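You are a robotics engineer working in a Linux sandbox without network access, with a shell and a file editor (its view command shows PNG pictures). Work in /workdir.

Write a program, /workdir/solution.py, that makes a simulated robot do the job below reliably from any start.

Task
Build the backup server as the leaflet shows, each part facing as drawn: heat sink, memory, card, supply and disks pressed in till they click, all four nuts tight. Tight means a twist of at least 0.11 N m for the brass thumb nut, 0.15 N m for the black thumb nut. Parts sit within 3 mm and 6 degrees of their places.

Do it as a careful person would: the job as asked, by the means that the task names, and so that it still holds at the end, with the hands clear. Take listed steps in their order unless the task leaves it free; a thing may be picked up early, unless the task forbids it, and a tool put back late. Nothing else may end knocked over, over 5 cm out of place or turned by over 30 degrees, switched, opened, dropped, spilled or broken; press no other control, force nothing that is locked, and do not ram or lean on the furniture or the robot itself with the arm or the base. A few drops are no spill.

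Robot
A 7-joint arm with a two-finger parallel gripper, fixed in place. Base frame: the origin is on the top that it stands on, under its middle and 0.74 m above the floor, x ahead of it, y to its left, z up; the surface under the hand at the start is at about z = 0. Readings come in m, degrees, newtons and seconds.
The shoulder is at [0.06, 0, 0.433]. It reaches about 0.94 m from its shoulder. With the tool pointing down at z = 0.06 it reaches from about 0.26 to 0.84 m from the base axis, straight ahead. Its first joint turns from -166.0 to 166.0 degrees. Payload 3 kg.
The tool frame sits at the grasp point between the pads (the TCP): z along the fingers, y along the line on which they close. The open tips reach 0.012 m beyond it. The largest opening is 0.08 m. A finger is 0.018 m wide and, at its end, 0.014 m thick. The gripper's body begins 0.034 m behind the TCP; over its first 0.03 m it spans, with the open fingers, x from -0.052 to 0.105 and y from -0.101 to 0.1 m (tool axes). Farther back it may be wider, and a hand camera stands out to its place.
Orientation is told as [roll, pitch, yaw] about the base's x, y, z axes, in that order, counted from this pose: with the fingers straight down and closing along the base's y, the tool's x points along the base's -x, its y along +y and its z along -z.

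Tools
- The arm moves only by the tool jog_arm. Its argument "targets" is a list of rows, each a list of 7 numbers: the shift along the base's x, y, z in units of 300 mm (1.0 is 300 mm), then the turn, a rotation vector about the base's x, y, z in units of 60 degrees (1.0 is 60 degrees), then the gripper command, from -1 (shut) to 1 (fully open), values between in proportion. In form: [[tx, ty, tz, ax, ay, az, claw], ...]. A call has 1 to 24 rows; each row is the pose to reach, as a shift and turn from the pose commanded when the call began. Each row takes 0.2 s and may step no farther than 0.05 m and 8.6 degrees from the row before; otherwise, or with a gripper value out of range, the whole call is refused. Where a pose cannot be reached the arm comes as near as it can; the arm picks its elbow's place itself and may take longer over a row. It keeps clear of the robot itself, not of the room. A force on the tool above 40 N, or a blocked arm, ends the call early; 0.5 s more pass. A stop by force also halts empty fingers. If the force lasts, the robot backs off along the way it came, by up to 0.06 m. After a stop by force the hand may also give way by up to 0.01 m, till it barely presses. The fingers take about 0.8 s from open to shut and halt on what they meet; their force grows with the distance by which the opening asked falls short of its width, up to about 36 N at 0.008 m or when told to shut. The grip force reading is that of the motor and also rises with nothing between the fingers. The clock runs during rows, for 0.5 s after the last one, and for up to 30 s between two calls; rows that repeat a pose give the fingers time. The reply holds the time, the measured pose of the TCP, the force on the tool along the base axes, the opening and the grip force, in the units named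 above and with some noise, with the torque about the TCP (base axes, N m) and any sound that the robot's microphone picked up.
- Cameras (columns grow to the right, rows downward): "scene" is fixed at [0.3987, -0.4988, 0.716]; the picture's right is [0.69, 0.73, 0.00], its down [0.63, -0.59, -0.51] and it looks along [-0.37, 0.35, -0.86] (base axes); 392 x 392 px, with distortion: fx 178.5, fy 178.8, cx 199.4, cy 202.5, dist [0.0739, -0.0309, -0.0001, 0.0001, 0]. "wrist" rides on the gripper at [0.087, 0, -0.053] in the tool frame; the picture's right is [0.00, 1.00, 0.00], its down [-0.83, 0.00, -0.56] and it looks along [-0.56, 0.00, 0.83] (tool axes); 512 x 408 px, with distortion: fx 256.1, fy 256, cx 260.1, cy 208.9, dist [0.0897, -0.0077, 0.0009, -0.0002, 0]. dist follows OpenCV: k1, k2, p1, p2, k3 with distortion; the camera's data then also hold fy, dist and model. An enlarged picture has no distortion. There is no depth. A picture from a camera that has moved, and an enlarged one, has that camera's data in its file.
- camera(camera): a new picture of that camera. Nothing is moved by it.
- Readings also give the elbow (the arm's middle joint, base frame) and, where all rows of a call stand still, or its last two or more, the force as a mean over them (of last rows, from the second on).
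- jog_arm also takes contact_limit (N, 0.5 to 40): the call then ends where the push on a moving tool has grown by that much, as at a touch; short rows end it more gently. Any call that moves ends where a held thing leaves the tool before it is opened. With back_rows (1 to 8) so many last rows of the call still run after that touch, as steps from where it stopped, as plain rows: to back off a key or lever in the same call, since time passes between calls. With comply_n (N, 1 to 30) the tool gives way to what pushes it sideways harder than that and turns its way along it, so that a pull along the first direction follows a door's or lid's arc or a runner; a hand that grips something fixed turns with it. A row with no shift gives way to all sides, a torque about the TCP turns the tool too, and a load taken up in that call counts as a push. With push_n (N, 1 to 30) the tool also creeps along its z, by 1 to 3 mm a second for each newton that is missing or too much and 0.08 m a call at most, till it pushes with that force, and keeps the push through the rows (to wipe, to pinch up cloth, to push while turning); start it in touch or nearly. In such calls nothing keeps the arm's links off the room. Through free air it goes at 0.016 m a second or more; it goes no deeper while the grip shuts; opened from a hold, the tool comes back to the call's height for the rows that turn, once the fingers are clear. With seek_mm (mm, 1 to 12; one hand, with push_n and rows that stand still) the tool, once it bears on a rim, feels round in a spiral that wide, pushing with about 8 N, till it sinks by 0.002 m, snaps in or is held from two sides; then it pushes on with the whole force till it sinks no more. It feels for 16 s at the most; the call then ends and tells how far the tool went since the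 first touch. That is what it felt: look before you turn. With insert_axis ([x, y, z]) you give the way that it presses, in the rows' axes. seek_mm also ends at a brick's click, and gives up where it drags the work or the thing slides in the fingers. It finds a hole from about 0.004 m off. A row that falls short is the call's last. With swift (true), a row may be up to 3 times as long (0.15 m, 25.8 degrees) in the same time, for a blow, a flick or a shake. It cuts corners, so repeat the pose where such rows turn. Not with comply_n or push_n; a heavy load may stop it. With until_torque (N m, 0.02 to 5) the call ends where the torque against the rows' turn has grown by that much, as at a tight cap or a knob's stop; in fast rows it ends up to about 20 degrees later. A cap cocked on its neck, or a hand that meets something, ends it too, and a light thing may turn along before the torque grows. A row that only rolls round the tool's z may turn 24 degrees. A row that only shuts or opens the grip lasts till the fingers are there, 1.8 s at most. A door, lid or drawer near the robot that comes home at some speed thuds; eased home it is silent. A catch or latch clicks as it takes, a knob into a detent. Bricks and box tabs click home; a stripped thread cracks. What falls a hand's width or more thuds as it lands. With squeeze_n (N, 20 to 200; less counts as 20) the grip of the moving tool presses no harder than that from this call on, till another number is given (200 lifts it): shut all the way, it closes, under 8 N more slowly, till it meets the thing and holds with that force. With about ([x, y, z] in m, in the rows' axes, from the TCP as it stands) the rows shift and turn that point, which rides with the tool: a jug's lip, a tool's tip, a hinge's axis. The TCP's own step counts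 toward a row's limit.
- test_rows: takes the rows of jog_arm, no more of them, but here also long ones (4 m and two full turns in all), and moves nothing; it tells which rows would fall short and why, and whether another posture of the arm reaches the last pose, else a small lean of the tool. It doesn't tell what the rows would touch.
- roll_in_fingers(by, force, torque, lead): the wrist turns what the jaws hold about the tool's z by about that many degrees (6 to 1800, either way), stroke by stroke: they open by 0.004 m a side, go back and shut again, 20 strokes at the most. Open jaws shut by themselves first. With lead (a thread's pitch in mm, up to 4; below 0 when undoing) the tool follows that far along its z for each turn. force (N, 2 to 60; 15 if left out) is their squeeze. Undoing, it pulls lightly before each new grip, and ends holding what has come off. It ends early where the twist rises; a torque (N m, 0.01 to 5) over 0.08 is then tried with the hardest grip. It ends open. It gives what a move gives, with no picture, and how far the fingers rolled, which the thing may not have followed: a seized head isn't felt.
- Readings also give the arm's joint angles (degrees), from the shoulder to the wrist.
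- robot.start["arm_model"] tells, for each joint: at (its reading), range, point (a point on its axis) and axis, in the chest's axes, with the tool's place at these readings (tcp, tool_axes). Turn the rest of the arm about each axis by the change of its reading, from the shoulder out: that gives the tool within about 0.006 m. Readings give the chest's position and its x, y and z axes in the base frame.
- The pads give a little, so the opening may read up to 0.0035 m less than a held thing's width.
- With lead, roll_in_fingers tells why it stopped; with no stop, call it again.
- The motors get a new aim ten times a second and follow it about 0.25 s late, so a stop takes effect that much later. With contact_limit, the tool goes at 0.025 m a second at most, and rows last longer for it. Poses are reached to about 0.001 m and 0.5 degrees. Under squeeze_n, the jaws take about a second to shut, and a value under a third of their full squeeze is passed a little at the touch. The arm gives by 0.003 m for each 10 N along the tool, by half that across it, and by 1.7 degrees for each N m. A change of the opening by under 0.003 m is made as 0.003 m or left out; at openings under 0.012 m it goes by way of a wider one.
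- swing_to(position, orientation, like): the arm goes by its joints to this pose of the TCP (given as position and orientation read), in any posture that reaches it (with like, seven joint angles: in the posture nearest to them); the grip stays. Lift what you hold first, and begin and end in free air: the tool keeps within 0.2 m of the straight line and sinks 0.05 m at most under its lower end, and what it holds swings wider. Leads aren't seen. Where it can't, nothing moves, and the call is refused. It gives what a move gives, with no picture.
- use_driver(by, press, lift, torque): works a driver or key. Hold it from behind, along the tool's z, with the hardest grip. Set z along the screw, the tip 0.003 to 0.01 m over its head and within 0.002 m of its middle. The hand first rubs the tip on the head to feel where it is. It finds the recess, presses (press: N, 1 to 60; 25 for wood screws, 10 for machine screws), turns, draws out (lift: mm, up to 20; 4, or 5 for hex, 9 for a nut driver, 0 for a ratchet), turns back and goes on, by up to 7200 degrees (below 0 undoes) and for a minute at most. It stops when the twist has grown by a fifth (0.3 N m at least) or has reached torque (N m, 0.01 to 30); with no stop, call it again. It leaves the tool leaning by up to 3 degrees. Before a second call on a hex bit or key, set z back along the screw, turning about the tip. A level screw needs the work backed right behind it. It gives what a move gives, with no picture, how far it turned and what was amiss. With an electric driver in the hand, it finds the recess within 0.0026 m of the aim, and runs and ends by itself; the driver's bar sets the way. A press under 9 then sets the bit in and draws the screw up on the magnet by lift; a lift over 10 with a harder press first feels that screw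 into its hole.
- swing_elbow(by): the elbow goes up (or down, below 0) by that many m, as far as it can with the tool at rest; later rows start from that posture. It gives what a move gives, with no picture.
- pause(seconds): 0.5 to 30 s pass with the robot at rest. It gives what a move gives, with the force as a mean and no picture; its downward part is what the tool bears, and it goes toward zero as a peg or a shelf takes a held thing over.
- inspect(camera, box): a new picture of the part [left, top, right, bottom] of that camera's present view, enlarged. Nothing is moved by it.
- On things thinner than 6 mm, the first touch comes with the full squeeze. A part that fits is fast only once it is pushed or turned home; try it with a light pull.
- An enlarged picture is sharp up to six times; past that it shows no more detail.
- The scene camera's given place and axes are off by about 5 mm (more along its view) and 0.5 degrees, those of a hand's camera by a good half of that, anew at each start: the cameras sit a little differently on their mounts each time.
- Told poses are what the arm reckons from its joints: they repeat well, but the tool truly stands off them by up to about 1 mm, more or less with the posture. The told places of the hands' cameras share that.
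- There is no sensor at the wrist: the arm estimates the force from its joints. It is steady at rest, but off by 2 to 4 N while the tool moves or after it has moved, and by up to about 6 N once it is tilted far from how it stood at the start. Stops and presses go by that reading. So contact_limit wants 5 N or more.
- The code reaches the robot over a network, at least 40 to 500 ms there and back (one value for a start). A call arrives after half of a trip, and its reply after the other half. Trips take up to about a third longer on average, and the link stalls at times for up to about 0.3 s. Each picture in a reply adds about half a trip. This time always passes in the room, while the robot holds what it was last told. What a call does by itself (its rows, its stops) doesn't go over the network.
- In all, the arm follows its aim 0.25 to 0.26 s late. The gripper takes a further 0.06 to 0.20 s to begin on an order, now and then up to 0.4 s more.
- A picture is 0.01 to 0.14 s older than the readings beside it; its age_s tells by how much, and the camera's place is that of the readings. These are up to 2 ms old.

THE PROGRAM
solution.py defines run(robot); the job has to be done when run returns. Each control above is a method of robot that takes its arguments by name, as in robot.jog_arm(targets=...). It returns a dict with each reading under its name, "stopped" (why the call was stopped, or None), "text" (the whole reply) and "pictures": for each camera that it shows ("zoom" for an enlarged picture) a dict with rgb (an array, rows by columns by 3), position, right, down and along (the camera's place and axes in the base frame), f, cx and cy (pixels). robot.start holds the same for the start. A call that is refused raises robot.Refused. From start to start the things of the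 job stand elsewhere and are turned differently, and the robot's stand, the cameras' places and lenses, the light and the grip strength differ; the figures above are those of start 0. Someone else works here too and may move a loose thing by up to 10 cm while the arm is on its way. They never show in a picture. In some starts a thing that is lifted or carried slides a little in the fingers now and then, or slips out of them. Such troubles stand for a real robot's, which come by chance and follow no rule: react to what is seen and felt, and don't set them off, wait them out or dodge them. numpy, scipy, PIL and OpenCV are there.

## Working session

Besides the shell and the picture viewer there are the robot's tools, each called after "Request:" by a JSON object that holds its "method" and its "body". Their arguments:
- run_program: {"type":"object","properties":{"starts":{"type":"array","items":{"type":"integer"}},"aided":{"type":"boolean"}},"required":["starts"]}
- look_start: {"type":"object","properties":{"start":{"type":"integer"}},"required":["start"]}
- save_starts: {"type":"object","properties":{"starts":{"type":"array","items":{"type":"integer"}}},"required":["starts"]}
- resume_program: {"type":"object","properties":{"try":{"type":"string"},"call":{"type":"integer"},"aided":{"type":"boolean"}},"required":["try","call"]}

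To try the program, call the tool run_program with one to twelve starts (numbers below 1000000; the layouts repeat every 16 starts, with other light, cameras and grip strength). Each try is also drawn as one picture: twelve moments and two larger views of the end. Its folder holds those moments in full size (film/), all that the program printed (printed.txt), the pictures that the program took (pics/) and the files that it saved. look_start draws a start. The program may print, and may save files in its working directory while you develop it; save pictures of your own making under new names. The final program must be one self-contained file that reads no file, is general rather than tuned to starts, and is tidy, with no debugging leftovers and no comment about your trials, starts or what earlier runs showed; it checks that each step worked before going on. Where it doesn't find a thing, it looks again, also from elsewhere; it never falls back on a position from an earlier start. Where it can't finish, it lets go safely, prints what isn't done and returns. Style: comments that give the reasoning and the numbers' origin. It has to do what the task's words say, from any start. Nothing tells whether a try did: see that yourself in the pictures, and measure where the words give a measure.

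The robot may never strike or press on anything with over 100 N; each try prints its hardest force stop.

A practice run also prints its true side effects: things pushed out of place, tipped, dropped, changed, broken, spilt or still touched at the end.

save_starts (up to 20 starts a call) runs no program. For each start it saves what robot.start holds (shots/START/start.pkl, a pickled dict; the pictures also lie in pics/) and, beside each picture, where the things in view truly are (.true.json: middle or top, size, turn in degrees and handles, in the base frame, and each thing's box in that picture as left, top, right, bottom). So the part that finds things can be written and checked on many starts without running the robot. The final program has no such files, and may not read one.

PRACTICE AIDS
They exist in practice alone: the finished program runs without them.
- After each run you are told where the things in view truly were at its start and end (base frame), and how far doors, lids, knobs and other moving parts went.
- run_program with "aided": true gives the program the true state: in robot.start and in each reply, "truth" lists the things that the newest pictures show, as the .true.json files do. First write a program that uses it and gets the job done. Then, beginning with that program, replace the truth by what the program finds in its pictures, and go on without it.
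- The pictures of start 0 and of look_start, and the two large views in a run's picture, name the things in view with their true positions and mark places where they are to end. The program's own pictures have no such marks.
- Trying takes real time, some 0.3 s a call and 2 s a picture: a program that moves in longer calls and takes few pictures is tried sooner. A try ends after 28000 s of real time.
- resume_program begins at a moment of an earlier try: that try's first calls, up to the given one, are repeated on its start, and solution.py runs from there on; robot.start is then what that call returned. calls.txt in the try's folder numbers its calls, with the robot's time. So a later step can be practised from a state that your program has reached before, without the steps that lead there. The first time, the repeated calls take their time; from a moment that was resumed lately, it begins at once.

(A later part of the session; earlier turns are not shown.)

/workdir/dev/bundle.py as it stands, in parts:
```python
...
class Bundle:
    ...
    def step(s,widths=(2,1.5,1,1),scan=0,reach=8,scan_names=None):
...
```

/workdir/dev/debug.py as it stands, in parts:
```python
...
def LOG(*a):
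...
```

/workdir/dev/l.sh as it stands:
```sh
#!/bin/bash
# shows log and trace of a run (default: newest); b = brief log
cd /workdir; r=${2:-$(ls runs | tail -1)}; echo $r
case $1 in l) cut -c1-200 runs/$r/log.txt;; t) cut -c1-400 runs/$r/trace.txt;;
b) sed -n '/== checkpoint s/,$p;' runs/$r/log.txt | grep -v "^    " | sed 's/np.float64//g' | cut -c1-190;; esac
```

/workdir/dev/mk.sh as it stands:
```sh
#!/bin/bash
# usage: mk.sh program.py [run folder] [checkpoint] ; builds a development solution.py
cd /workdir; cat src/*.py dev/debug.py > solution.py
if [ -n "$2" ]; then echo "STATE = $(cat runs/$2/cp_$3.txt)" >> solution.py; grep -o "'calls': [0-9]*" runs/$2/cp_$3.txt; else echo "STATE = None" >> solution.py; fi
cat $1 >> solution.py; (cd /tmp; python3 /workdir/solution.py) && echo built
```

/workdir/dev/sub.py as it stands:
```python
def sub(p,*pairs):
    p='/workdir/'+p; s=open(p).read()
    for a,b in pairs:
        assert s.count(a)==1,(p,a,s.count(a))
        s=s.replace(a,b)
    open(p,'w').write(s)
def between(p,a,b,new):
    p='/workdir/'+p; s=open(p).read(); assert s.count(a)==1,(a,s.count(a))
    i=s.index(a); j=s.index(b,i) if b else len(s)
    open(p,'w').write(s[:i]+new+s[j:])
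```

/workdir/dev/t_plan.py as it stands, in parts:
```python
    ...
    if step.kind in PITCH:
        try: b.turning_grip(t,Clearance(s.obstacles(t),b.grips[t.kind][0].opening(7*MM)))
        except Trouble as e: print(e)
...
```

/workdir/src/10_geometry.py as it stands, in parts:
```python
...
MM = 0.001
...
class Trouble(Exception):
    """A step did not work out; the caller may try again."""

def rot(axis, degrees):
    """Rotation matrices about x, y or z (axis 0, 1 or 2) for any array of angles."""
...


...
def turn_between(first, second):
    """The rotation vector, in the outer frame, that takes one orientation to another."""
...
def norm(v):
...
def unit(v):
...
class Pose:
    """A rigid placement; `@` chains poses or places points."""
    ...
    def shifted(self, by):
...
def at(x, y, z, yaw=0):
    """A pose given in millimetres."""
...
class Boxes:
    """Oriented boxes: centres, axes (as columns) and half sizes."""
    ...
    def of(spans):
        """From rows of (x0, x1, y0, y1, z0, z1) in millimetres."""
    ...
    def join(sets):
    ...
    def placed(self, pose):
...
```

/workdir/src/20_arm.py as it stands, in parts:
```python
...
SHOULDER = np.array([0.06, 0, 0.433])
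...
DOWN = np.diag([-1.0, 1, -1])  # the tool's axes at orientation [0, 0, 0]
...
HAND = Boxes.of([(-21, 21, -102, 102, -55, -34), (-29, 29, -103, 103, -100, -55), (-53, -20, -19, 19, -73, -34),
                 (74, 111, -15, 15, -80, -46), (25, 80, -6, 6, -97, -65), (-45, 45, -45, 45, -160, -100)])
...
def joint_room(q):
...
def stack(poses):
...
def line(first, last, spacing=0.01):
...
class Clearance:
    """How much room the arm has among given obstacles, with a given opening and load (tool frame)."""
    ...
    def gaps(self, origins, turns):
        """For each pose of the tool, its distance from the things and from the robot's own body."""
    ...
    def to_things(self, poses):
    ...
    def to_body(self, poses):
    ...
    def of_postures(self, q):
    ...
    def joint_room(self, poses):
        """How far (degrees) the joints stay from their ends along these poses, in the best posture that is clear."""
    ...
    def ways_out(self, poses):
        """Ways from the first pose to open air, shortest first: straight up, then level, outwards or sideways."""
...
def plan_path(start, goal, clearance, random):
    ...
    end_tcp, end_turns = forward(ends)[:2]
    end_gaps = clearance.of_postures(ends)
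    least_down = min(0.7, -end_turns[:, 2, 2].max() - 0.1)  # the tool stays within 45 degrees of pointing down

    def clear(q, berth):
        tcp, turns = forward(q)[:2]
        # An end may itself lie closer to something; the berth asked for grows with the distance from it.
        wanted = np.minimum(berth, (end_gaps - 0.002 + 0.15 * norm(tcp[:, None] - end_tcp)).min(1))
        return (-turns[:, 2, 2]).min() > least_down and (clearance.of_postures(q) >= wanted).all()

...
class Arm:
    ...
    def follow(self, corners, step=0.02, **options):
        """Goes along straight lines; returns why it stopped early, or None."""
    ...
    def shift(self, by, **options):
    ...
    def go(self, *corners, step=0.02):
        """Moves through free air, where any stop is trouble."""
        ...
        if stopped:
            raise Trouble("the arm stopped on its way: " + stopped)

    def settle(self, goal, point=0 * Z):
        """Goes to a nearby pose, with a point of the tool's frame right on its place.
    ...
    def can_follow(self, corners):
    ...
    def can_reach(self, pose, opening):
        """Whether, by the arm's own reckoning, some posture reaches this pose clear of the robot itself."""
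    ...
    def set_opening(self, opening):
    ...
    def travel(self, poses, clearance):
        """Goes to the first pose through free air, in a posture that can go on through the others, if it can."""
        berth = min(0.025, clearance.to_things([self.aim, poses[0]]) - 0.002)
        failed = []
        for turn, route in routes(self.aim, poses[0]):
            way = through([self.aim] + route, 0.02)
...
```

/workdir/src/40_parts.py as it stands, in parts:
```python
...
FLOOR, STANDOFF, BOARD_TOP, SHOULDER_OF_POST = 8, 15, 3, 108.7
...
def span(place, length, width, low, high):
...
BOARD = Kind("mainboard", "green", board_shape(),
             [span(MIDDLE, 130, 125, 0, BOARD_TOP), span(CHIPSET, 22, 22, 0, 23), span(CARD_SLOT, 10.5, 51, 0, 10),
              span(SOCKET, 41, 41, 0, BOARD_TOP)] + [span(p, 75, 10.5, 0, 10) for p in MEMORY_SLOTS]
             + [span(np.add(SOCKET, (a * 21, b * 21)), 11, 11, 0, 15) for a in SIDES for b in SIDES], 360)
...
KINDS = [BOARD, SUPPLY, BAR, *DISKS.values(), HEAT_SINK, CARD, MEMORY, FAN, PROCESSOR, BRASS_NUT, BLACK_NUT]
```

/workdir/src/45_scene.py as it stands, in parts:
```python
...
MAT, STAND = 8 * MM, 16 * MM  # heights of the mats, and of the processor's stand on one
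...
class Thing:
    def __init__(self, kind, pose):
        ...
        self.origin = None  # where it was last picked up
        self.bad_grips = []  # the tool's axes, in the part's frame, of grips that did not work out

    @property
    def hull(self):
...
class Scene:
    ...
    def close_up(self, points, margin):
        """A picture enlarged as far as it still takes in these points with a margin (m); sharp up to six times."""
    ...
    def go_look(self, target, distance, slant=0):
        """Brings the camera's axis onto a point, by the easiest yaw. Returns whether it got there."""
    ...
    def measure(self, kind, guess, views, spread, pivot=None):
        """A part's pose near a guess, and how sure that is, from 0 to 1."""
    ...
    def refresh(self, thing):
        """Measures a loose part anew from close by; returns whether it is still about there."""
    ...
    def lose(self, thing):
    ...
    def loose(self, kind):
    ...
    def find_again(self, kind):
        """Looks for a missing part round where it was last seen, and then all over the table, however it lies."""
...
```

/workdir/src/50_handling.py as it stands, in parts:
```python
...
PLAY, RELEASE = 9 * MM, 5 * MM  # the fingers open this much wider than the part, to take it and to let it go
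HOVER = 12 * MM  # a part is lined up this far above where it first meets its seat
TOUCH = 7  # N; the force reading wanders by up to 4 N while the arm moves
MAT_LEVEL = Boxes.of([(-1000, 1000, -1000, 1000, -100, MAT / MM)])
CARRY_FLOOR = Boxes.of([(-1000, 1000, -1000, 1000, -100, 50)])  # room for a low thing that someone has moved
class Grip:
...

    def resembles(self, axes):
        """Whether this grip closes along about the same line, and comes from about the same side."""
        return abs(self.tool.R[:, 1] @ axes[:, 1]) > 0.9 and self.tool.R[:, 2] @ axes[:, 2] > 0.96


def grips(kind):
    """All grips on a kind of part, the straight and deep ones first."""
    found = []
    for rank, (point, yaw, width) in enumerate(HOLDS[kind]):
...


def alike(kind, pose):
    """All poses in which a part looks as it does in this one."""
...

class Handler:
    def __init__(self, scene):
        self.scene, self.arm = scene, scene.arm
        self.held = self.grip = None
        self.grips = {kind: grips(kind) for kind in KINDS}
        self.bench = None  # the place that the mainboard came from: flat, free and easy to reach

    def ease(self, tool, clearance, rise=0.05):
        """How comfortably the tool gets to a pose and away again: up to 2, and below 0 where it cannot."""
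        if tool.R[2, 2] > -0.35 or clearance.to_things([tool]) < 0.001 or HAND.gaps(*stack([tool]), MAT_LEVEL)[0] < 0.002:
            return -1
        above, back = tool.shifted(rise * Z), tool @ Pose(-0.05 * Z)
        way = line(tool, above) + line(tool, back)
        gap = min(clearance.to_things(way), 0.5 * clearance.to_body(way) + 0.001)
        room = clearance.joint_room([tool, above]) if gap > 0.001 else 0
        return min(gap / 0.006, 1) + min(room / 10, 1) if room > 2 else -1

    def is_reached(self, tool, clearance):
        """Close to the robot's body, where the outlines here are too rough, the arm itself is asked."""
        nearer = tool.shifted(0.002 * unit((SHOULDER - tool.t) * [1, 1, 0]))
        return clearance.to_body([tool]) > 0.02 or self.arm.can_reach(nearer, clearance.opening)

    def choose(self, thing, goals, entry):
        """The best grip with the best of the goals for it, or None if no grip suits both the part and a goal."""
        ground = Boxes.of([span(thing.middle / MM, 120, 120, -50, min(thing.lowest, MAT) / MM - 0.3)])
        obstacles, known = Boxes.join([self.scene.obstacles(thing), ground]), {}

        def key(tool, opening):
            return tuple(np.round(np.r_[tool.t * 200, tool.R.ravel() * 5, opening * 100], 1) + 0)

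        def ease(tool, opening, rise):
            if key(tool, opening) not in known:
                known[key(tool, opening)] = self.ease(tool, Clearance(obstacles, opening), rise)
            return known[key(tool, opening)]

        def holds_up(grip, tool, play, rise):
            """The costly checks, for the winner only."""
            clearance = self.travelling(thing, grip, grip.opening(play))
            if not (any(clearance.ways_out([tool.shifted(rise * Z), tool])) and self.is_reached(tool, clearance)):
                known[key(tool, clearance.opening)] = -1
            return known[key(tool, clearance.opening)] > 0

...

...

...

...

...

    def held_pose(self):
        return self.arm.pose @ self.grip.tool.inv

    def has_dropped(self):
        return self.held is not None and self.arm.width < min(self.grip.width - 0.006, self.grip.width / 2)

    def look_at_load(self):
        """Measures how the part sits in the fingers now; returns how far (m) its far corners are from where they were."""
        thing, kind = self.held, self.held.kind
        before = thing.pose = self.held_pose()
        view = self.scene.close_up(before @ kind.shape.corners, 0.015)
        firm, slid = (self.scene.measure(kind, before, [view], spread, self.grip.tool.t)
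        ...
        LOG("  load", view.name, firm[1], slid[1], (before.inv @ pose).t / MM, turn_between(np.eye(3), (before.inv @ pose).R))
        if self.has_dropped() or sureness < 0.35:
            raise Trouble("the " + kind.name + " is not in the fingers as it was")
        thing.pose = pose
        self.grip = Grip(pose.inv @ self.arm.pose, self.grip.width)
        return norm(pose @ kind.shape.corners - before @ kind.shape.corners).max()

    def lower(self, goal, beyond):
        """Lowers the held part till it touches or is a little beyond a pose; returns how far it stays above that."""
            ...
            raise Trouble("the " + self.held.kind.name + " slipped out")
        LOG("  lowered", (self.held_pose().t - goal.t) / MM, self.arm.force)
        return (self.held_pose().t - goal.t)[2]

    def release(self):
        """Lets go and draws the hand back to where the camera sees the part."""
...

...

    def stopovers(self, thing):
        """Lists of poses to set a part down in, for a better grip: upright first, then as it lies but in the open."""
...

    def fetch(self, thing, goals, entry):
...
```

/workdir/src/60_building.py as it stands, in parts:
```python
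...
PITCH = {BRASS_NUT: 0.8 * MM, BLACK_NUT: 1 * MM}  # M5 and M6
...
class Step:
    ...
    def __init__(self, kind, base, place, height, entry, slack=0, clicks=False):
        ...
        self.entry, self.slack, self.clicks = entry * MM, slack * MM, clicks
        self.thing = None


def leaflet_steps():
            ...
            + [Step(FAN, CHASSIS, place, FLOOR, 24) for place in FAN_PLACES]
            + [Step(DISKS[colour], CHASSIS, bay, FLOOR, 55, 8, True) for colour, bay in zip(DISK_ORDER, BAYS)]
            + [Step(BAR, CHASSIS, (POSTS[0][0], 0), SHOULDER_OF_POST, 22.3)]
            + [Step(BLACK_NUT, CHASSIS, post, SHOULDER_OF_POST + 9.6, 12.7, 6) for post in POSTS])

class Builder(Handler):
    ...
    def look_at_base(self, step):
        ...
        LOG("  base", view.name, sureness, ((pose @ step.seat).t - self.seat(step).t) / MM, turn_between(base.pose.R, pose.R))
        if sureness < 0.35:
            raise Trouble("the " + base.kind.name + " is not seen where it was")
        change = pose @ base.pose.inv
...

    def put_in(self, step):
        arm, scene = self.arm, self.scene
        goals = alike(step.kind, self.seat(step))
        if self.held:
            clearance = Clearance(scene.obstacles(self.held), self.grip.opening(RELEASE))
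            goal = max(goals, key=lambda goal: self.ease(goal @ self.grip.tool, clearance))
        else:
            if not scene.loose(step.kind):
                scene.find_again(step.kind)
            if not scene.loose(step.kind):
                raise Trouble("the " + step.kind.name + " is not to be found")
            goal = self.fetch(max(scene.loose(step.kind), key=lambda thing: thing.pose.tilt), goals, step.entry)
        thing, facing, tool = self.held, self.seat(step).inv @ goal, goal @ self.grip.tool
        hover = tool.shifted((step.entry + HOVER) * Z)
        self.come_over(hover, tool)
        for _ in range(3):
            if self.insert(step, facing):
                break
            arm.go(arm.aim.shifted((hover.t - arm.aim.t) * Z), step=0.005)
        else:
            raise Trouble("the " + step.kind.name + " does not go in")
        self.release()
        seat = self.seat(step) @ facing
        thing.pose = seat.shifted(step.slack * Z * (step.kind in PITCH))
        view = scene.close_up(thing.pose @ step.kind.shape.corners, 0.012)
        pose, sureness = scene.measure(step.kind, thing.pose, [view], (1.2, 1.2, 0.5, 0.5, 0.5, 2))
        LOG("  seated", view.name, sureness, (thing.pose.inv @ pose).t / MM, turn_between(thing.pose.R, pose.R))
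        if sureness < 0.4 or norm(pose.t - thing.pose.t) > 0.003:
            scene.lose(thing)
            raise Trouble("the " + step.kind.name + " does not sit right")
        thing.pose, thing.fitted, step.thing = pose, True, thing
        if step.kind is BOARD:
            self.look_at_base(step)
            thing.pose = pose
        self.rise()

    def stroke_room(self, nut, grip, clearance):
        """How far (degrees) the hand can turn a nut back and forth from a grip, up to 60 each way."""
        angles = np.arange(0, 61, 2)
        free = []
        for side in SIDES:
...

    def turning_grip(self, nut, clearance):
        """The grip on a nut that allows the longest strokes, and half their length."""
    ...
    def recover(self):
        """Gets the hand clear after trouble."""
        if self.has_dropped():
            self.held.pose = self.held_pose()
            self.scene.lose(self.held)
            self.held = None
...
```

```bash
cd /workdir && export OPENBLAS_NUM_THREADS=1 && cat > /tmp/e.py <<'EOF'
exec(open('/workdir/dev/sub.py').read())
sub('src/10_geometry.py',
('''def rot(axis''','''class Hindered(Trouble):
    """The arm could not work in the pose that was chosen; another pose may do."""


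def rot(axis'''))
s=open('/workdir/src/20_arm.py').read().replace('raise Trouble("the arm stopped','raise Hindered("the arm stopped'); open('/workdir/src/20_arm.py','w').write(s)
sub('src/20_arm.py',
("""        berth = min(0.025, clearance.to_things([self.aim, poses[0]]) - 0.002)
        failed = []
""","""        berth = np.clip(clearance.to_things([self.aim, poses[0]]) - 0.002, 0.003, 0.025)
        failed = []
"""),
("""        wanted = np.minimum(berth, (end_gaps - 0.002 + 0.15 * norm(tcp[:, None] - end_tcp)).min(1))
""","""        wanted = np.clip((end_gaps - 0.002 + 0.15 * norm(tcp[:, None] - end_tcp)).min(1), 0.002, berth)
"""),
("""    end_gaps = clearance.of_postures(ends)
""","""    end_gaps = clearance.of_postures(ends)
    if end_gaps.min() < 0.002:
        return None
"""))
sub('src/45_scene.py',
("""        self.bad_grips = []  # the tool's axes, in the part's frame, of grips that did not work out
""",""))
between('src/50_handling.py',"\n    def resembles","\n\ndef grips","")
between('src/50_handling.py',"class Handler:","    def held_pose",'''class Handler:
    def __init__(self, scene):
        self.scene, self.arm = scene, scene.arm
        self.held = self.grip = None
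        self.grips = {kind: grips(kind) for kind in KINDS}
        self.bench = None  # the place that the mainboard came from: flat, free and easy to reach
        self.intent, self.failures = None, []  # the tool's pose that is being worked at, and those that did not work out

    def ease(self, tool, clearance, rise=0.05):
        """How comfortably the tool gets to a pose and away again: up to 2, and below 0 where it cannot."""
        if tool.R[2, 2] > -0.35 or clearance.to_things([tool]) < 0.001 or HAND.gaps(*stack([tool]), MAT_LEVEL)[0] < 0.002:
            return -1
        above, back = tool.shifted(rise * Z), tool @ BACK
        way = line(tool, above) + line(tool, back)
        gap = min(clearance.to_things(way), 0.5 * clearance.to_body(way) + 0.001)
        room = clearance.joint_room([tool, above]) if gap > 0.001 else 0
        failed = sum(norm(other.t - tool.t) < 0.02 and norm(turn_between(other.R, tool.R)) < 20 for other in self.failures)
        return (min(gap / 0.006, 1) + min(room / 12, 1)) * 0.4 ** failed if room > 2 else -1

    def is_reached(self, tools, hover, clearance):
        """The costly checks: a way in to these poses, and the arm's own word where they are close to its body."""
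        nearer = [tool.shifted(0.002 * unit((SHOULDER - tool.t) * [1, 1, 0])) for tool in tools]
        return any(clearance.ways_out([hover, *tools])) and all(
            clearance.to_body([tool]) > 0.02 or self.arm.can_reach(tool, clearance.opening) for tool in nearer)

    def choose(self, thing, goals, entry):
        """The best grip with the best of the goals for it, or None if no grip suits both the part and a goal."""
        ground = Boxes.of([span(thing.middle / MM, 120, 120, -50, min(thing.lowest, MAT) / MM - 0.3)])
        obstacles, known = Boxes.join([self.scene.obstacles(thing), ground]), {}
        # A part that looks the same when turned round is still best left facing as it came.
        goal_costs = [norm(turn_between(thing.pose.R, goal.R)) / (150 if thing.kind.period else 900) for goal in goals]

        def key(tool, opening):
            return tuple(np.round(np.r_[tool.t * 200, tool.R.ravel() * 5, opening * 100], 1) + 0)

        def ease(tool, opening, rise):
            if key(tool, opening) not in known:
                known[key(tool, opening)] = self.ease(tool, Clearance(obstacles, opening), rise)
            return known[key(tool, opening)]

        def holds_up(grip, tool, play, hover):
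            clearance = self.travelling(thing, grip, grip.opening(play))
            if not self.is_reached([tool], tool.shifted(hover * Z), clearance):
                known[key(tool, clearance.opening)] = -1
            return known[key(tool, clearance.opening)] > 0

        for _ in range(25):
            best, choice = -math.inf, None
            for grip in self.grips[thing.kind]:
                if 6 - grip.cost - min(goal_costs) < best:
                    break
                tool = thing.pose @ grip.tool
                here = ease(tool, grip.opening(PLAY), 0.05)
                merit = here - grip.cost - norm(turn_between(self.arm.aim.R, tool.R)) / 900
                for goal, cost in zip(goals, goal_costs) if here > 0 else ():
                    there = ease(goal @ grip.tool, grip.opening(RELEASE), entry + 0.03) if merit + 4 - cost > best else -1
                    if there > 0 and merit + 2 * there - cost > best:
                        best, choice = merit + 2 * there - cost, (grip, goal)
            if not choice:
                return None
            grip, goal = choice
            LOG("choose", thing.kind.name, best, "cost", grip.cost, "width", grip.width / MM, "lean", round(math.degrees(math.asin(grip.tool.R[2, 0]))), "yaw", round(Pose(R=goal.R @ grip.tool.R @ DOWN).yaw), len(known))
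            if (holds_up(grip, thing.pose @ grip.tool, PLAY, 0.02)
                    and holds_up(grip, goal @ grip.tool, RELEASE, entry + HOVER)):
                return choice
        return None

    def travelling(self, *carrying):
        """The clearance for longer moves, as things are now or with a given thing, grip and opening."""
        thing, grip, opening = carrying or (self.held, self.grip, self.arm.opening)
        load = thing and thing.kind.hull.placed(grip.tool.inv)
        return Clearance(Boxes.join([self.scene.obstacles(thing), CARRY_FLOOR]), opening, load)

    def rise(self):
        """Gets the hand into open air, or at least up as far as it goes."""
        for way in itertools.islice(self.travelling().ways_out([self.arm.aim]), 15):
            if self.arm.can_follow(way) and not self.arm.follow(way):
                return
        self.arm.shift(0.04 * Z, step=0.01)

    def come_over(self, hover, *onward):
        """Travels to open air near a pose and comes in to it, in a posture that can go on through further poses."""
        self.intent, clearance = onward[0], self.travelling()
        for above, outside in itertools.islice(clearance.ways_out([hover, *onward]), 3):
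            if self.arm.travel([outside, above, hover, *onward], clearance):
                return self.arm.go(above, hover)
        raise Hindered("found no clear way to " + np.array2string(hover.t, precision=3))

    def pick(self, thing, goals, entry):
        """Picks a part up with a grip that also suits one of the goals; returns that goal, or None if no grip does."""
        arm, scene, kind = self.arm, self.scene, thing.kind
        for _ in range(4):
            choice = self.choose(thing, goals, entry)
            if not choice:
                return None
            grip, goal = choice
            arm.set_opening(grip.opening(PLAY))
            planned = thing.pose @ grip.tool
            self.come_over(planned @ BACK, planned)
            if not scene.refresh(thing):
                scene.lose(thing)
                raise Trouble("the " + kind.name + " is no longer where it was")
            tool = thing.pose @ grip.tool
            LOG("pick", kind.name, "off plan", (tool.t - planned.t) / MM, turn_between(planned.R, tool.R))
            if (norm(tool.t - planned.t) < 0.01 and norm(turn_between(planned.R, tool.R)) < 8
                    and self.ease(tool, Clearance(scene.obstacles(thing), arm.opening)) > 0):
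                break
            self.rise()
        else:
            raise Hindered("the " + kind.name + " is not seen the same way twice")
        arm.settle(tool @ Pose(-0.02 * Z))
        if arm.shift(tool.t - arm.pose.t, step=0.004, contact_limit=TOUCH) and norm(tool.t - arm.pose.t) > 0.003:
            self.back_off()
            raise Hindered("the fingers met something beside the " + kind.name)
        arm.set_opening(0)
        LOG("  gripped", arm.width / MM, (arm.pose.t - tool.t) / MM)
        if not -0.0045 < arm.width - grip.width < 0.003:  # the pads give by up to 3.5 mm
            arm.set_opening(grip.opening(PLAY))
            self.back_off()
            raise Hindered("the fingers did not close on the " + kind.name)
        if kind is BOARD and self.bench is None:
            self.bench = thing.pose
        self.held, self.grip = thing, Grip(thing.pose.inv @ arm.pose, grip.width)
        thing.origin, thing.level = thing.pose, None
        arm.go(arm.aim.shifted(0.025 * Z), step=0.006)
        self.check_load()
        self.rise()
        return goal

''')
between('src/50_handling.py',"    def has_dropped","    def look_at_load",'''    def has_dropped(self):
        return self.held is not None and self.arm.width < min(self.grip.width - 0.006, self.grip.width / 2)

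    def check_load(self):
        if self.has_dropped():
            raise Trouble("the " + self.held.kind.name + " slipped out")

''')
sub('src/50_handling.py',
("""        if self.has_dropped():
            raise Trouble("the " + self.held.kind.name + " slipped out")
        LOG("  lowered\"""","""        self.check_load()
        LOG("  lowered\""""),
("""        thing, kind = self.held, self.held.kind
        before =""","""        self.check_load()
        thing, kind = self.held, self.held.kind
        before ="""),
("""        if self.has_dropped() or sureness < 0.35:
            raise Trouble("the " + kind.name + " is not in the fingers as it was")""","""        if sureness < 0.35:
            raise Hindered("the " + kind.name + " is not in the fingers as it was")"""),
("""Measures how the part sits in the fingers now; returns how far (m) its far corners are from where they were.""","""Measures how the part sits in the fingers now, for it may have slid."""),
("""        return norm(pose @ kind.shape.corners - before @ kind.shape.corners).max()
""",""),
("""TOUCH = 7""","""BACK = Pose(-0.05 * Z)  # drawn back like this from a grip, the camera has a good view of the part
TOUCH = 7"""))
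between('src/50_handling.py',"    def release","    def stopovers",'''    def back_off(self):
        """Draws the hand back along the fingers, as far as it goes."""
        if not self.arm.follow([self.arm.aim @ Pose(-0.02 * Z)], 0.005):
            self.arm.follow([self.arm.aim @ BACK @ Pose(0.02 * Z)])

    def release(self):
        self.held.pose = self.held_pose()
        self.held = None
        self.arm.set_opening(self.grip.opening(RELEASE))
        self.back_off()

    def set_down(self, goal, entry=0.0):
        thing, tool = self.held, goal @ self.grip.tool
        self.come_over(tool.shifted((entry + 0.02) * Z), tool)
        self.look_at_load()
        self.arm.settle((goal @ self.grip.tool).shifted((entry + 0.008) * Z))
        self.lower(goal, 0.004)
        self.release()
        thing.level = Thing(thing.kind, goal).lowest
        self.rise()

    def put_back(self):
        """Gets rid of the held part: where it came from, which may be a holder, or else right below the hand."""
        try:
            self.set_down(self.held.origin, 0.02)
        except Trouble:
            if self.held and not self.has_dropped():
                self.arm.shift(-self.arm.pose.t * Z, step=0.004, contact_limit=TOUCH)
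                self.release()
                self.rise()

''')
between('src/60_building.py',"    def put_in","    def stroke_room",'''    def put_in(self, step):
        arm, scene = self.arm, self.scene
        goals = alike(step.kind, self.seat(step))
        if self.held:
            clearance = Clearance(scene.obstacles(self.held), self.grip.opening(RELEASE))
            ease, goal = max(((self.ease(goal @ self.grip.tool, clearance, step.entry + 0.03), goal) for goal in goals),
                             key=lambda entry: entry[0])
            if ease < 0.35:  # as good as that is a pose that has failed twice
                self.put_back()
        if not self.held:
            if not scene.loose(step.kind):
                scene.find_again(step.kind)
            if not scene.loose(step.kind):
                raise Trouble("the " + step.kind.name + " is not to be found")
            goal = self.fetch(max(scene.loose(step.kind), key=lambda thing: thing.pose.tilt), goals, step.entry)
        thing, facing, tool = self.held, self.seat(step).inv @ goal, goal @ self.grip.tool
        hover = tool.shifted((step.entry + HOVER) * Z)
        self.come_over(hover, tool)
        for _ in range(3):
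            if self.insert(step, facing):
                break
            arm.go(arm.aim.shifted((hover.t - arm.aim.t) * Z), step=0.005)
        else:
            raise Hindered("the " + step.kind.name + " does not go in")
        self.release()
        thing.pose = (self.seat(step) @ facing).shifted(step.slack * Z * (step.kind in PITCH))
        self.confirm(step, thing)
        self.rise()

    def confirm(self, step, thing):
        """Looks whether a part that was just let go sits in its place; if not, it counts as loose again."""
        scene = self.scene
        for again in (False, True):
            if again:
                self.rise()
                scene.go_look(thing.middle, 0.25)
            view = scene.close_up(thing.pose @ step.kind.shape.corners, 0.012)
            pose, sureness = scene.measure(step.kind, thing.pose, [view], (1.2, 1.2, 0.5, 0.5, 0.5, 2))
            LOG("  seated", view.name, sureness, (thing.pose.inv @ pose).t / MM, turn_between(thing.pose.R, pose.R))
            if sureness > 0.4 and norm(pose.t - thing.pose.t) < 0.003:
                break
        else:
            raise Trouble("the " + step.kind.name + " does not sit right")
        thing.pose, thing.fitted, step.thing = pose, True, thing
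        if step.kind is BOARD:
            self.look_at_base(step)
            thing.pose = pose

''')
between('src/60_building.py',"    def turning_grip",None,'''    def turning_grip(self, nut, way, clearance):
        """The grip that allows the longest strokes on a nut with some way to go down, and half their length."""
        best, choice, down = -math.inf, None, nut.pose.shifted(-way * Z)
        for grip in self.grips[nut.kind]:
            if 5 - grip.cost / 2 < best:
                break
            room = self.stroke_room(down, grip, clearance) if grip.tool.R[2, 2] < -0.6 else 0
            tool = nut.pose @ grip.tool
            cost = grip.cost / 2 + norm(turn_between(self.arm.aim.R, tool.R)) / 900

            def merit(ease):
                return 3 * math.log(room, 60) + ease - cost

            ease = self.ease(tool, clearance) if room >= 8 and merit(2) > best else -1
            while room >= 8 and ease > 0 and merit(ease) > best:
                tools = [tool] + [down @ at(0, 0, 0, side * room) @ grip.tool for side in (1, 0, -1)]
                if clearance.joint_room(tools) > 3 and self.is_reached(tools, tool @ BACK, self.travelling(None, None, clearance.opening)):
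                    best, choice = merit(ease), (grip, room)
                    break
                room *= 0.7
        if not choice:
            raise Trouble("no room to turn the " + nut.kind.name)
        LOG("turning", best, "cost", choice[0].cost, "lean", round(math.degrees(math.asin(choice[0].tool.R[2, 0]))), "yaw", round(Pose(R=nut.pose.R @ choice[0].tool.R @ DOWN).yaw), "room", choice[1])
        return choice

    def way_to_go(self, step):
        """Measures a nut on its stud; returns how far it is above its seat."""
        nut = step.thing
        view = self.scene.close_up(nut.pose @ nut.kind.shape.corners, 0.012)
        pose, sureness = self.scene.measure(nut.kind, nut.pose, [view], (0.8, 0.8, 2, 0.05, 0.05, 0.05))
        LOG("  nut", view.name, sureness, (pose.t - self.seat(step).t) / MM)
        if sureness < 0.35:
            raise Hindered("the " + nut.kind.name + " is not seen on its stud")
        nut.pose = pose
        return max((pose.t - self.seat(step).t)[2], 0)

    def tighten(self, step):
        """Runs a nut down stroke by stroke, till it resists with well over the twist that is asked."""
        arm, nut, pitch = self.arm, step.thing, PITCH[step.kind]
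        opening = self.grips[nut.kind][0].opening(7 * MM)
        way = max((nut.pose.t - self.seat(step).t)[2], 0)
        nut.pose = Pose(nut.pose.t, rot(2, nut.pose.yaw))
        grip, room = self.turning_grip(nut, way, Clearance(self.scene.obstacles(nut), opening))

        def tool(angle, height=0.0):
            return nut.pose @ Pose(height * Z, rot(2, angle)) @ grip.tool

        arm.set_opening(opening)
        self.come_over(tool(0) @ BACK, tool(0), tool(room), tool(-room), tool(-room, -way), tool(room, -way))
        way = self.way_to_go(step)
        arm.settle(tool(0) @ Pose(-0.015 * Z))
        if arm.follow([tool(0).shifted(arm.aim.t - arm.pose.t)], step=0.004, contact_limit=TOUCH):
            self.back_off()
            raise Hindered("the fingers met something beside the " + nut.kind.name)
        # Two turns beyond the reckoned way allow for its error, and end the work if the pads slip before a stop.
        left, angle, stops, twists = way / pitch * 360 + 720, 0, [], []
        try:
            while left > 0 and sum(stops[-5:]) < 3:
                arm.opening = opening
                arm.go(arm.aim, *map(tool, np.linspace(angle, room, 5)))
                arm.set_opening(0)
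                if abs(arm.width - grip.width) > 0.004:
                    raise Hindered("the fingers did not close on the " + nut.kind.name)
                before = arm.pose
                stopped = arm.follow([tool(a, -0.0005) for a in np.linspace(room, -room, 5)],
                                     until_torque=TIGHT[nut.kind] + TORQUE_DOUBT)
                stroke = -turn_between(before.R, arm.pose.R)[2]
                LOG("   ", round(left), round(stroke), arm.reply["wrist_torque"][2], arm.force, arm.width / MM, stopped and stopped[:60])
                stops.append("torque" in (stopped or ""))
                twists.append(arm.reply["wrist_torque"][2])
                if stopped and not stops[-1] and stroke < room:
                    raise Hindered("the arm stopped in a stroke: " + stopped)
                sunk = min(stroke / 360 * pitch, way)
                left, angle, way, nut.pose = left - stroke, room - stroke, way - sunk, nut.pose.shifted(-sunk * Z)
        finally:
            arm.set_opening(opening)
            arm.follow(list(map(tool, np.linspace(angle, 0, 3))))
            self.back_off()
        resisted = sum(stops[-5:]) >= 3 or np.median(twists[-3:]) - np.median(twists) > TIGHT[nut.kind]
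        if self.way_to_go(step) > 0.0015 or not resisted:
            raise Trouble("the " + nut.kind.name + " is not tight yet")
        self.rise()

    def recover(self):
        """Gets the hand clear after trouble."""
        if self.has_dropped():
            self.held.pose = self.held_pose()
            self.scene.lose(self.held)
            self.held = None
        self.rise()

    def do(self, step):
        for attempt in range(8):
            try:
                if attempt:
                    self.recover()
                if not step.thing:
                    self.put_in(step)
                if step.kind in PITCH:
                    self.tighten(step)
                step.done = True
                return
            except (Trouble, self.arm.robot.Refused) as trouble:
                print(f"{step.kind.name}: {trouble}")
                LOG("TROUBLE", _calls[0], trouble)
                if isinstance(trouble, Hindered) and self.intent and not self.has_dropped():
                    self.failures.append(self.intent)
        raise Trouble("gave up on the " + step.kind.name)
''')
sub('src/60_building.py',("        self.thing = None\n","        self.thing, self.done = None, False\n"),
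("12.7, 6)","12.7, 7)"),("bay, FLOOR, 55, 8, True","bay, FLOOR, 55, 3, True"))
sub('dev/t_plan.py',("b.turning_grip(t,Clearance","t.pose=t.pose.shifted(step.slack*Z); b.turning_grip(t,step.slack,Clearance"))
EOF
python3 /tmp/e.py; grep -h "until_torque" runs/027_start3/trace.txt | grep stopped | head -3 | cut -c1-420; grep -h "until_torque" runs/027_start3/trace.txt | grep -v stopped | head -3 | cut -c1-300;  time python3 dev/t_plan.py 027_start9 s 2>&1 | cut -c1-150 | head -50
```

```text
332 jog_arm 10 {'until_torque': 0.28} t 627.8 [215.6  90.4  40.9] [-0.1, -0.1, 167.1] F [-1.1, 1.4, 2.5] T [-0.14, 0.03, -0.26] w 0.0166 42.4  | roll: [10.0, -40.0] / stopped in row 9: the torque grew by the amount asked; the commanded pose is now the measured one
335 jog_arm 10 {'until_torque': 0.28} t 633.3 [215.   90.   41.2] [-0.2, 0.0, -164.3] F [-2.5, 0.6, 0.7] T [-0.07, 0.02, -0.1] w 0.0164 42.5  | roll: [40.0, -10.0] / stopped in row 4: the torque grew by the amount asked; the commanded pose is now the measured one
338 jog_arm 10 {'until_torque': 0.28} t 638.1 [215.   90.2  41.7] [-0.2, 0.0, -167.1] F [0.1, 1.2, 1.5] T [-0.12, 0.0, -0.2] w 0.0166 42.1  | roll: [40.0, -10.0] / stopped in row 4: the torque grew by the amount asked; the commanded pose is now the measured one
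170 jog_arm 10 {'until_torque': 0.28} t 241.4 [215.3  89.8  45.9] [-0.2, 0.0, 160.5] F [-0.1, 0.8, -0.1] T [-0.04, -0.11, 0.0] w 0.0172 42.0  | roll: [0.0, -50.0]
173 jog_arm 10 {'until_torque': 0.28} t 248.2 [215.6  89.7  46.1] [0.0, -0.2, 160.6] F [-0.6, 0.8, 0.1] T [-0.11, 0.04, 0.05] w 0.0172 41.7  | roll: [0.0, -50.0]
176 jog_arm 10 {'until_torque': 0.28} t 255.2 [215.4  89.8  45.8] [0.1, 0.0, 160.6] F [-0.9, -0.1, -0.2] T [-0.02, -0.13, -0.16] w 0.017 41.6  | roll: [0.0, -50.0]
choose mainboard 5.15 cost 0.20 width 22.00 lean 0 yaw -178 24
choose brass thumb nut 1.84 cost 1.92 width 17.50 lean 40 yaw -13 4560
turning 2.35 cost 2.01 lean -32 yaw -178 room 18
   t 47.33494234085083
choose brass thumb nut 5.96 cost 0.00 width 17.50 lean 0 yaw 32 33
turning 4.98 cost 0.00 lean 0 yaw 17 room 60
   t 2.1756396293640137
choose processor 2.93 cost 1.16 width 33.80 lean -8 yaw -178 722
choose processor 2.71 cost 1.52 width 33.80 lean -16 yaw -178 767
   t 2.975229263305664
choose heat sink 3.66 cost 1.40 width 46.00 lean -24 yaw -178 626
   t 3.289987325668335
choose memory module 5.79 cost 0.00 width 68.00 lean 0 yaw -178 4
choose memory module 5.99 cost 0.00 width 68.00 lean 0 yaw 2 4
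choose card 5.53 cost 0.00 width 13.80 lean 0 yaw -178 12
choose power supply 5.89 cost 0.00 width 43.30 lean 0 yaw -88 3
choose fan 3.94 cost 0.87 width 15.00 lean -4 yaw -178 445
choose fan 4.43 cost 1.20 width 50.00 lean -12 yaw 92 67
choose blue disk 5.58 cost 0.00 width 29.40 lean 0 yaw 2 11
choose orange disk 5.79 cost 0.20 width 69.70 lean 0 yaw 2 7
choose blue disk 5.78 cost 0.20 width 69.70 lean 0 yaw 2 7
choose blue disk 5.52 cost 0.20 width 69.70 lean 0 yaw 2 18
choose orange disk 5.07 cost 0.20 width 69.70 lean 0 yaw -178 37
choose blue disk 5.78 cost 0.00 width 29.40 lean 0 yaw 2 7
choose clamp bar 4.32 cost 0.45 width 16.00 lean 0 yaw 2 117
choose black thumb nut 4.82 cost 0.93 width 22.50 lean 8 yaw -88 724
turning 4.20 cost 1.47 lean 40 yaw -43 room 60
   t 22.781545400619507
choose black thumb nut 5.82 cost 0.00 width 22.50 lean 0 yaw 2 45
turning 4.65 cost 0.00 lean 0 yaw 2 room 42.00
   t 3.79015851020813
real	1m31.638s
user	1m29.597s
sys	0m1.308s
```

```bash
cd /workdir && export OPENBLAS_NUM_THREADS=1 && cat > /tmp/e.py <<'EOF'
exec(open('/workdir/dev/sub.py').read())
sub('src/60_building.py',
("""        # Two turns beyond the reckoned way allow for its error, and end the work if the pads slip before a stop.
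        left, angle, stops, twists = way / pitch * 360 + 720, 0, [], []
""","""        # The work ends after three stops by torque, or two turns beyond the reckoned way: then the pads have been
        # slipping on a seated nut, which takes 0.25 N m or more at the full squeeze.
        left, angle, stops = way / pitch * 360 + 720, 0, []
"""),
("""                twists.append(arm.reply["wrist_torque"][2])
""",""),
("""        resisted = sum(stops[-5:]) >= 3 or np.median(twists[-3:]) - np.median(twists) > TIGHT[nut.kind]
        if self.way_to_go(step) > 0.0015 or not resisted:
            raise Trouble("the " + nut.kind.name + " is not tight yet")""","""        if self.way_to_go(step) > 0.0015:
            raise Trouble("the " + nut.kind.name + " is not down on its seat yet")"""))
EOF
python3 /tmp/e.py; dev/mk.sh dev/full.py 030_start3 17
```

```text
'calls': 1002
built
```

Request:
{"method": "resume_program", "body": {"try": "030_start3", "call": 1002}}

```text
start 3: the program ran to its end; ended at 2321 s after 264 calls; force stops 0; side effects: none; picture: runs/032_start3/film.png
truly, at the start (base frame, m): server chassis middle [0.298, -0.046, 0.065], turned -90.0 degrees; mainboard middle [0.353, 0.343, 0.02], turned -89.0 degrees; processor middle [0.197, 0.369, 0.019], turned -89.0 degrees; cooling fan middle [0.275, -0.255, 0.033], turned -90.0 degrees; cooling fan middle [0.275, -0.31, 0.033], turned -90.0 degrees; clamp bar middle [0.325, -0.468, 0.013], turned -90.0 degrees; brass thumb nut middle [0.195, 0.234, 0.019], turned -89.0 degrees; brass thumb nut middle [0.197, 0.184, 0.019], turned -89.0 degrees; heat sink middle [0.199, 0.299, 0.024], turned -89.0 degrees; memory module middle [0.401, 0.204, 0.023], turned -89.0 degrees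; memory module middle [0.351, 0.203, 0.023], turned -89.0 degrees; network card middle [0.286, 0.201, 0.031], turned -89.0 degrees; power supply middle [0.187, -0.298, 0.028], turned -90.0 degrees; hard disk middle [0.391, -0.275, 0.068], turned -90.0 degrees; hard disk middle [0.345, -0.275, 0.068], turned -90.0 degrees; hard disk middle [0.437, -0.275, 0.068], turned -90.0 degrees
truly, at the end (base frame, m): server chassis middle [0.298, -0.045, 0.065], turned -91.0 degrees; mainboard middle [0.265, 0.038, 0.026], turned -90.0 degrees; cooling fan middle [0.249, -0.056, 0.033], turned 89.0 degrees; cooling fan middle [0.349, -0.057, 0.033], turned -91.0 degrees; clamp bar middle [0.298, -0.121, 0.114], turned -91.0 degrees; brass thumb nut middle [0.308, -0.016, 0.029], turned -136.0 degrees; brass thumb nut middle [0.215, 0.091, 0.029], turned -128.0 degrees; heat sink middle [0.235, 0.006, 0.04], turned -90.0 degrees; memory module middle [0.293, 0.054, 0.033], turned -90.0 degrees; memory module middle [0.316, 0.054, 0.033], turned -90.0 degrees; network card middle [0.261, 0.09, 0.041], turned -90.0 degrees; power supply middle [0.373, 0.04, 0.028], turned -90.0 degrees; hard disk middle [0.311, -0.145, 0.068], turned -90.0 degrees; hard disk middle [0.259, -0.144, 0.068], turned -90.0 degrees; hard disk middle [0.233, -0.144, 0.068], turned -90.0 degrees; hard disk middle [0.363, -0.145, 0.068], turned -90.0 degrees
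done [1266] [137]
```

```bash
cd /workdir; dev/l.sh l | cut -c1-150 | grep -v settle | head -120
```

```text
032_start3
choose black thumb nut 5.16 cost 0.00 width 22.50 lean 0 yaw -1 187
  examine v126 black thumb nut [0.72, 0.72, 0.72, 0.3, 0.72, 0.31] [  74.77 -367.72   -0.03] 1 0.00
pick black thumb nut off plan [ 0.91 -0.46 -0.13] [-0.02 -0.01 -0.49]
  gripped 21.00 [ 0.13  0.02 -0.37]
swing [ -15.   44.  -54.  149.   87.   34. -148.] 6
  load v127 0.73 0.73 [-0.19  0.18  0.33] [-0.12  0.26  0.05]
  base v128 0.59 [-0.13  0.44 -0.4 ] [-0.18 -0.14 -0.09]
  lowered [-0.28 -0.12  6.52] [1.4 1.1 3.6]
  seated v129 0.72 [ 0.21 -0.14 -0.11] [-0.34  0.17  0.26]
turning 4.25 cost 1.40 lean 36 yaw -30 room 60
swing [-113.    5.   80.  163.  165.  -17. -198.] 6
  nut v130 0.63 [-0.02  0.49  6.72]
    3140 120 -0.03 [ 4.1 -3.2 -0.7] 21.20 None
    3020 120 -0.10 [2.  0.6 3.6] 21.20 None
    2900 120 -0.11 [ 4.6 -1.8  1.9] 21.80 None
    2781 120 0.03 [1.7 1.8 3.8] 21.60 None
    2661 120 -0.09 [ 3.9 -1.4  2. ] 21.00 None
    2541 120 -0.06 [2.7 0.2 2.9] 21.60 None
    2421 119 0.02 [1.9 2.7 4.7] 21.60 None
    2302 120 0.17 [4.8 1.8 5.3] 20.80 None
    2182 120 -0.06 [2.4 1.  5.1] 21.60 None
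    2062 120 -0.04 [2.6 1.2 4.3] 21.60 None
    1941 120 0.06 [4.2 0.5 2.3] 20.80 None
    1821 120 -0.04 [1.1 2.5 4.9] 21.60 None
    1701 120 -0.09 [3.2 1.5 3.2] 21.60 None
    1582 120 -0.02 [ 3.5 -2.3  2.4] 20.80 None
    1461 120 0.07 [4.4 2.  4.8] 21.60 None
    1341 120 -0.04 [4.  0.  3.7] 21.60 None
    1221 120 -0.08 [3.6 0.3 5. ] 21.00 None
    1101 120 0.06 [ 3.3 -2.8  2.1] 21.60 None
    981 27 -0.14 [2.3 0.2 2.7] 21.60 stopped in row 6: the torque grew by the amount asked; the c
    954 10 0.15 [1.2 0.9 6. ] 21.00 stopped in row 5: the torque grew by the amount asked; the c
    944 14 -0.28 [ 2.  -0.8  0.8] 21.00 stopped in row 5: the torque grew by the amount asked; the c
  nut v131 0.63 [0.16 0.58 0.58]
== checkpoint 18 1137 cpu 20.79
choose black thumb nut 5.95 cost 0.00 width 22.50 lean 0 yaw -1 31
swing [-164.  -86.  111.  139.  104.   74. -123.] 0
  examine v132 black thumb nut [0.79, 0.8, 0.3, 0.78, 0.3, 0.78] [ 199.02 -404.51    7.88] -2 0.00
pick black thumb nut off plan [-0.14 -0.   -0.18] [-0.02  0.   -0.24]
  gripped 21.80 [ 0.07 -0.2  -0.48]
  load v133 0.78 0.79 [ 0.03  0.22 -0.06] [-0.15  0.29 -0.1 ]
  base v134 0.79 [-1.17 -0.04 -0.13] [ 0.03  0.03 -0.09]
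  lowered [ 0.23 -0.22  6.59] [-0.9  0.3  3.3]
  seated v135 0.76 [ 0.18 -0.01 -0.12] [-0.4   0.21  0.04]
turning 4.74 cost 0.00 lean 0 yaw -1 room 42.00
  nut v136 0.75 [ 0.29 -0.01  6.85]
    3185 84 -0.01 [-0.2  1.3  2.8] 21.60 None
    3101 84 -0.08 [ 3.8 -0.8 -0.4] 21.00 None
    3017 84 -0.04 [ 3.4 -2.3 -0.2] 21.60 None
    2933 84 -0.12 [4.4 0.5 0.2] 21.80 None
    2850 84 0.03 [ 3.3 -1.  -1.3] 21.20 None
    2766 84 -0.06 [ 3.2 -1.2 -0.5] 21.40 None
    2682 84 -0.13 [ 3.5 -1.4 -0.3] 21.80 None
    2598 84 -0.05 [0.  1.6 4.9] 20.80 None
    2514 84 -0.16 [ 2.8 -1.1  3.7] 21.40 None
    2429 84 -0.10 [ 3.9 -0.5  0.1] 21.80 None
    2346 84 0.02 [-0.8  2.2  0.7] 21.20 None
    2262 84 0.02 [ 3.5 -0.6 -0.6] 21.40 None
    2178 84 -0.12 [0.5 1.1 0. ] 21.80 None
    2094 84 0.01 [ 0.9  0.9 -0.5] 21.20 None
    2010 84 -0.02 [ 3.1 -1.6  0.9] 21.40 None
    1926 84 -0.05 [ 1.8  0.  -0.2] 21.60 None
    1842 84 -0.21 [3.2 0.6 0.9] 21.20 None
    1759 84 -0.11 [ 4.5 -0.9  4. ] 20.80 None
    1675 84 -0.03 [1.5 0.4 3.4] 21.60 None
    1591 84 -0.09 [-0.4  1.2 -0.9] 21.20 None
    1507 84 -0.18 [ 4.  -0.8 -0.3] 21.20 None
    1423 84 -0.08 [ 2.4 -0.1  1.9] 21.60 None
    1340 84 -0.07 [ 2.8 -1.1 -0.2] 21.60 None
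    1256 84 -0.10 [ 3.8 -0.4 -0.7] 21.00 None
    1172 84 -0.16 [ 2.6 -1.7 -0.4] 21.40 None
    1088 77 -0.19 [-0.9  0.6  1. ] 21.40 stopped in row 17: the torque grew by the amount asked; the 
    1011 9 0.07 [-0.4 -0.9  0.1] 21.20 stopped in row 4: the torque grew by the amount asked; the c
    1002 6 -0.36 [1.5 1.4 1. ] 21.00 stopped in row 4: the torque grew by the amount asked; the c
  nut v137 0.77 [0.2  0.19 0.7 ]
== checkpoint 19 1266 cpu 26.05
```

```bash
cd /workdir && ls -l --time-style=full-iso runs/032_start3 | awk '{print $7, $9}' | cut -c1-8,19- | head -30; ls -l --time-style=full-iso runs/030_start3 | awk '{print $7, $9}' | cut -c1-8,19- | head -16; cat runs/032_start3/printed.txt
```

```text
 
00:00:00 calls.txt
09:31:05 cp_18.txt
09:40:00 cp_19.txt
09:40:33 film
00:00:00 film.png
09:40:00 log.txt
09:39:59 pics
09:40:00 printed.txt
09:24:04 solution.py
09:40:00 trace.txt
09:24:14 v126.pkl
09:24:42 v127.pkl
09:24:43 v128.pkl
09:24:50 v129.pkl
09:25:23 v130.pkl
09:31:04 v131.pkl
09:31:15 v132.pkl
09:31:29 v133.pkl
09:31:30 v134.pkl
09:31:37 v135.pkl
09:31:44 v136.pkl
09:39:59 v137.pkl
 
00:00:00 calls.txt
07:15:24 cp_11.txt
07:16:36 cp_12.txt
07:17:28 cp_13.txt
07:18:15 cp_14.txt
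07:19:10 cp_15.txt
07:20:10 cp_16.txt
07:20:52 cp_17.txt
07:23:28 film
00:00:00 film.png
07:22:47 log.txt
07:22:45 pics
07:22:47 printed.txt
06:48:23 solution.py
07:22:47 trace.txt
done [1266] [137]
```

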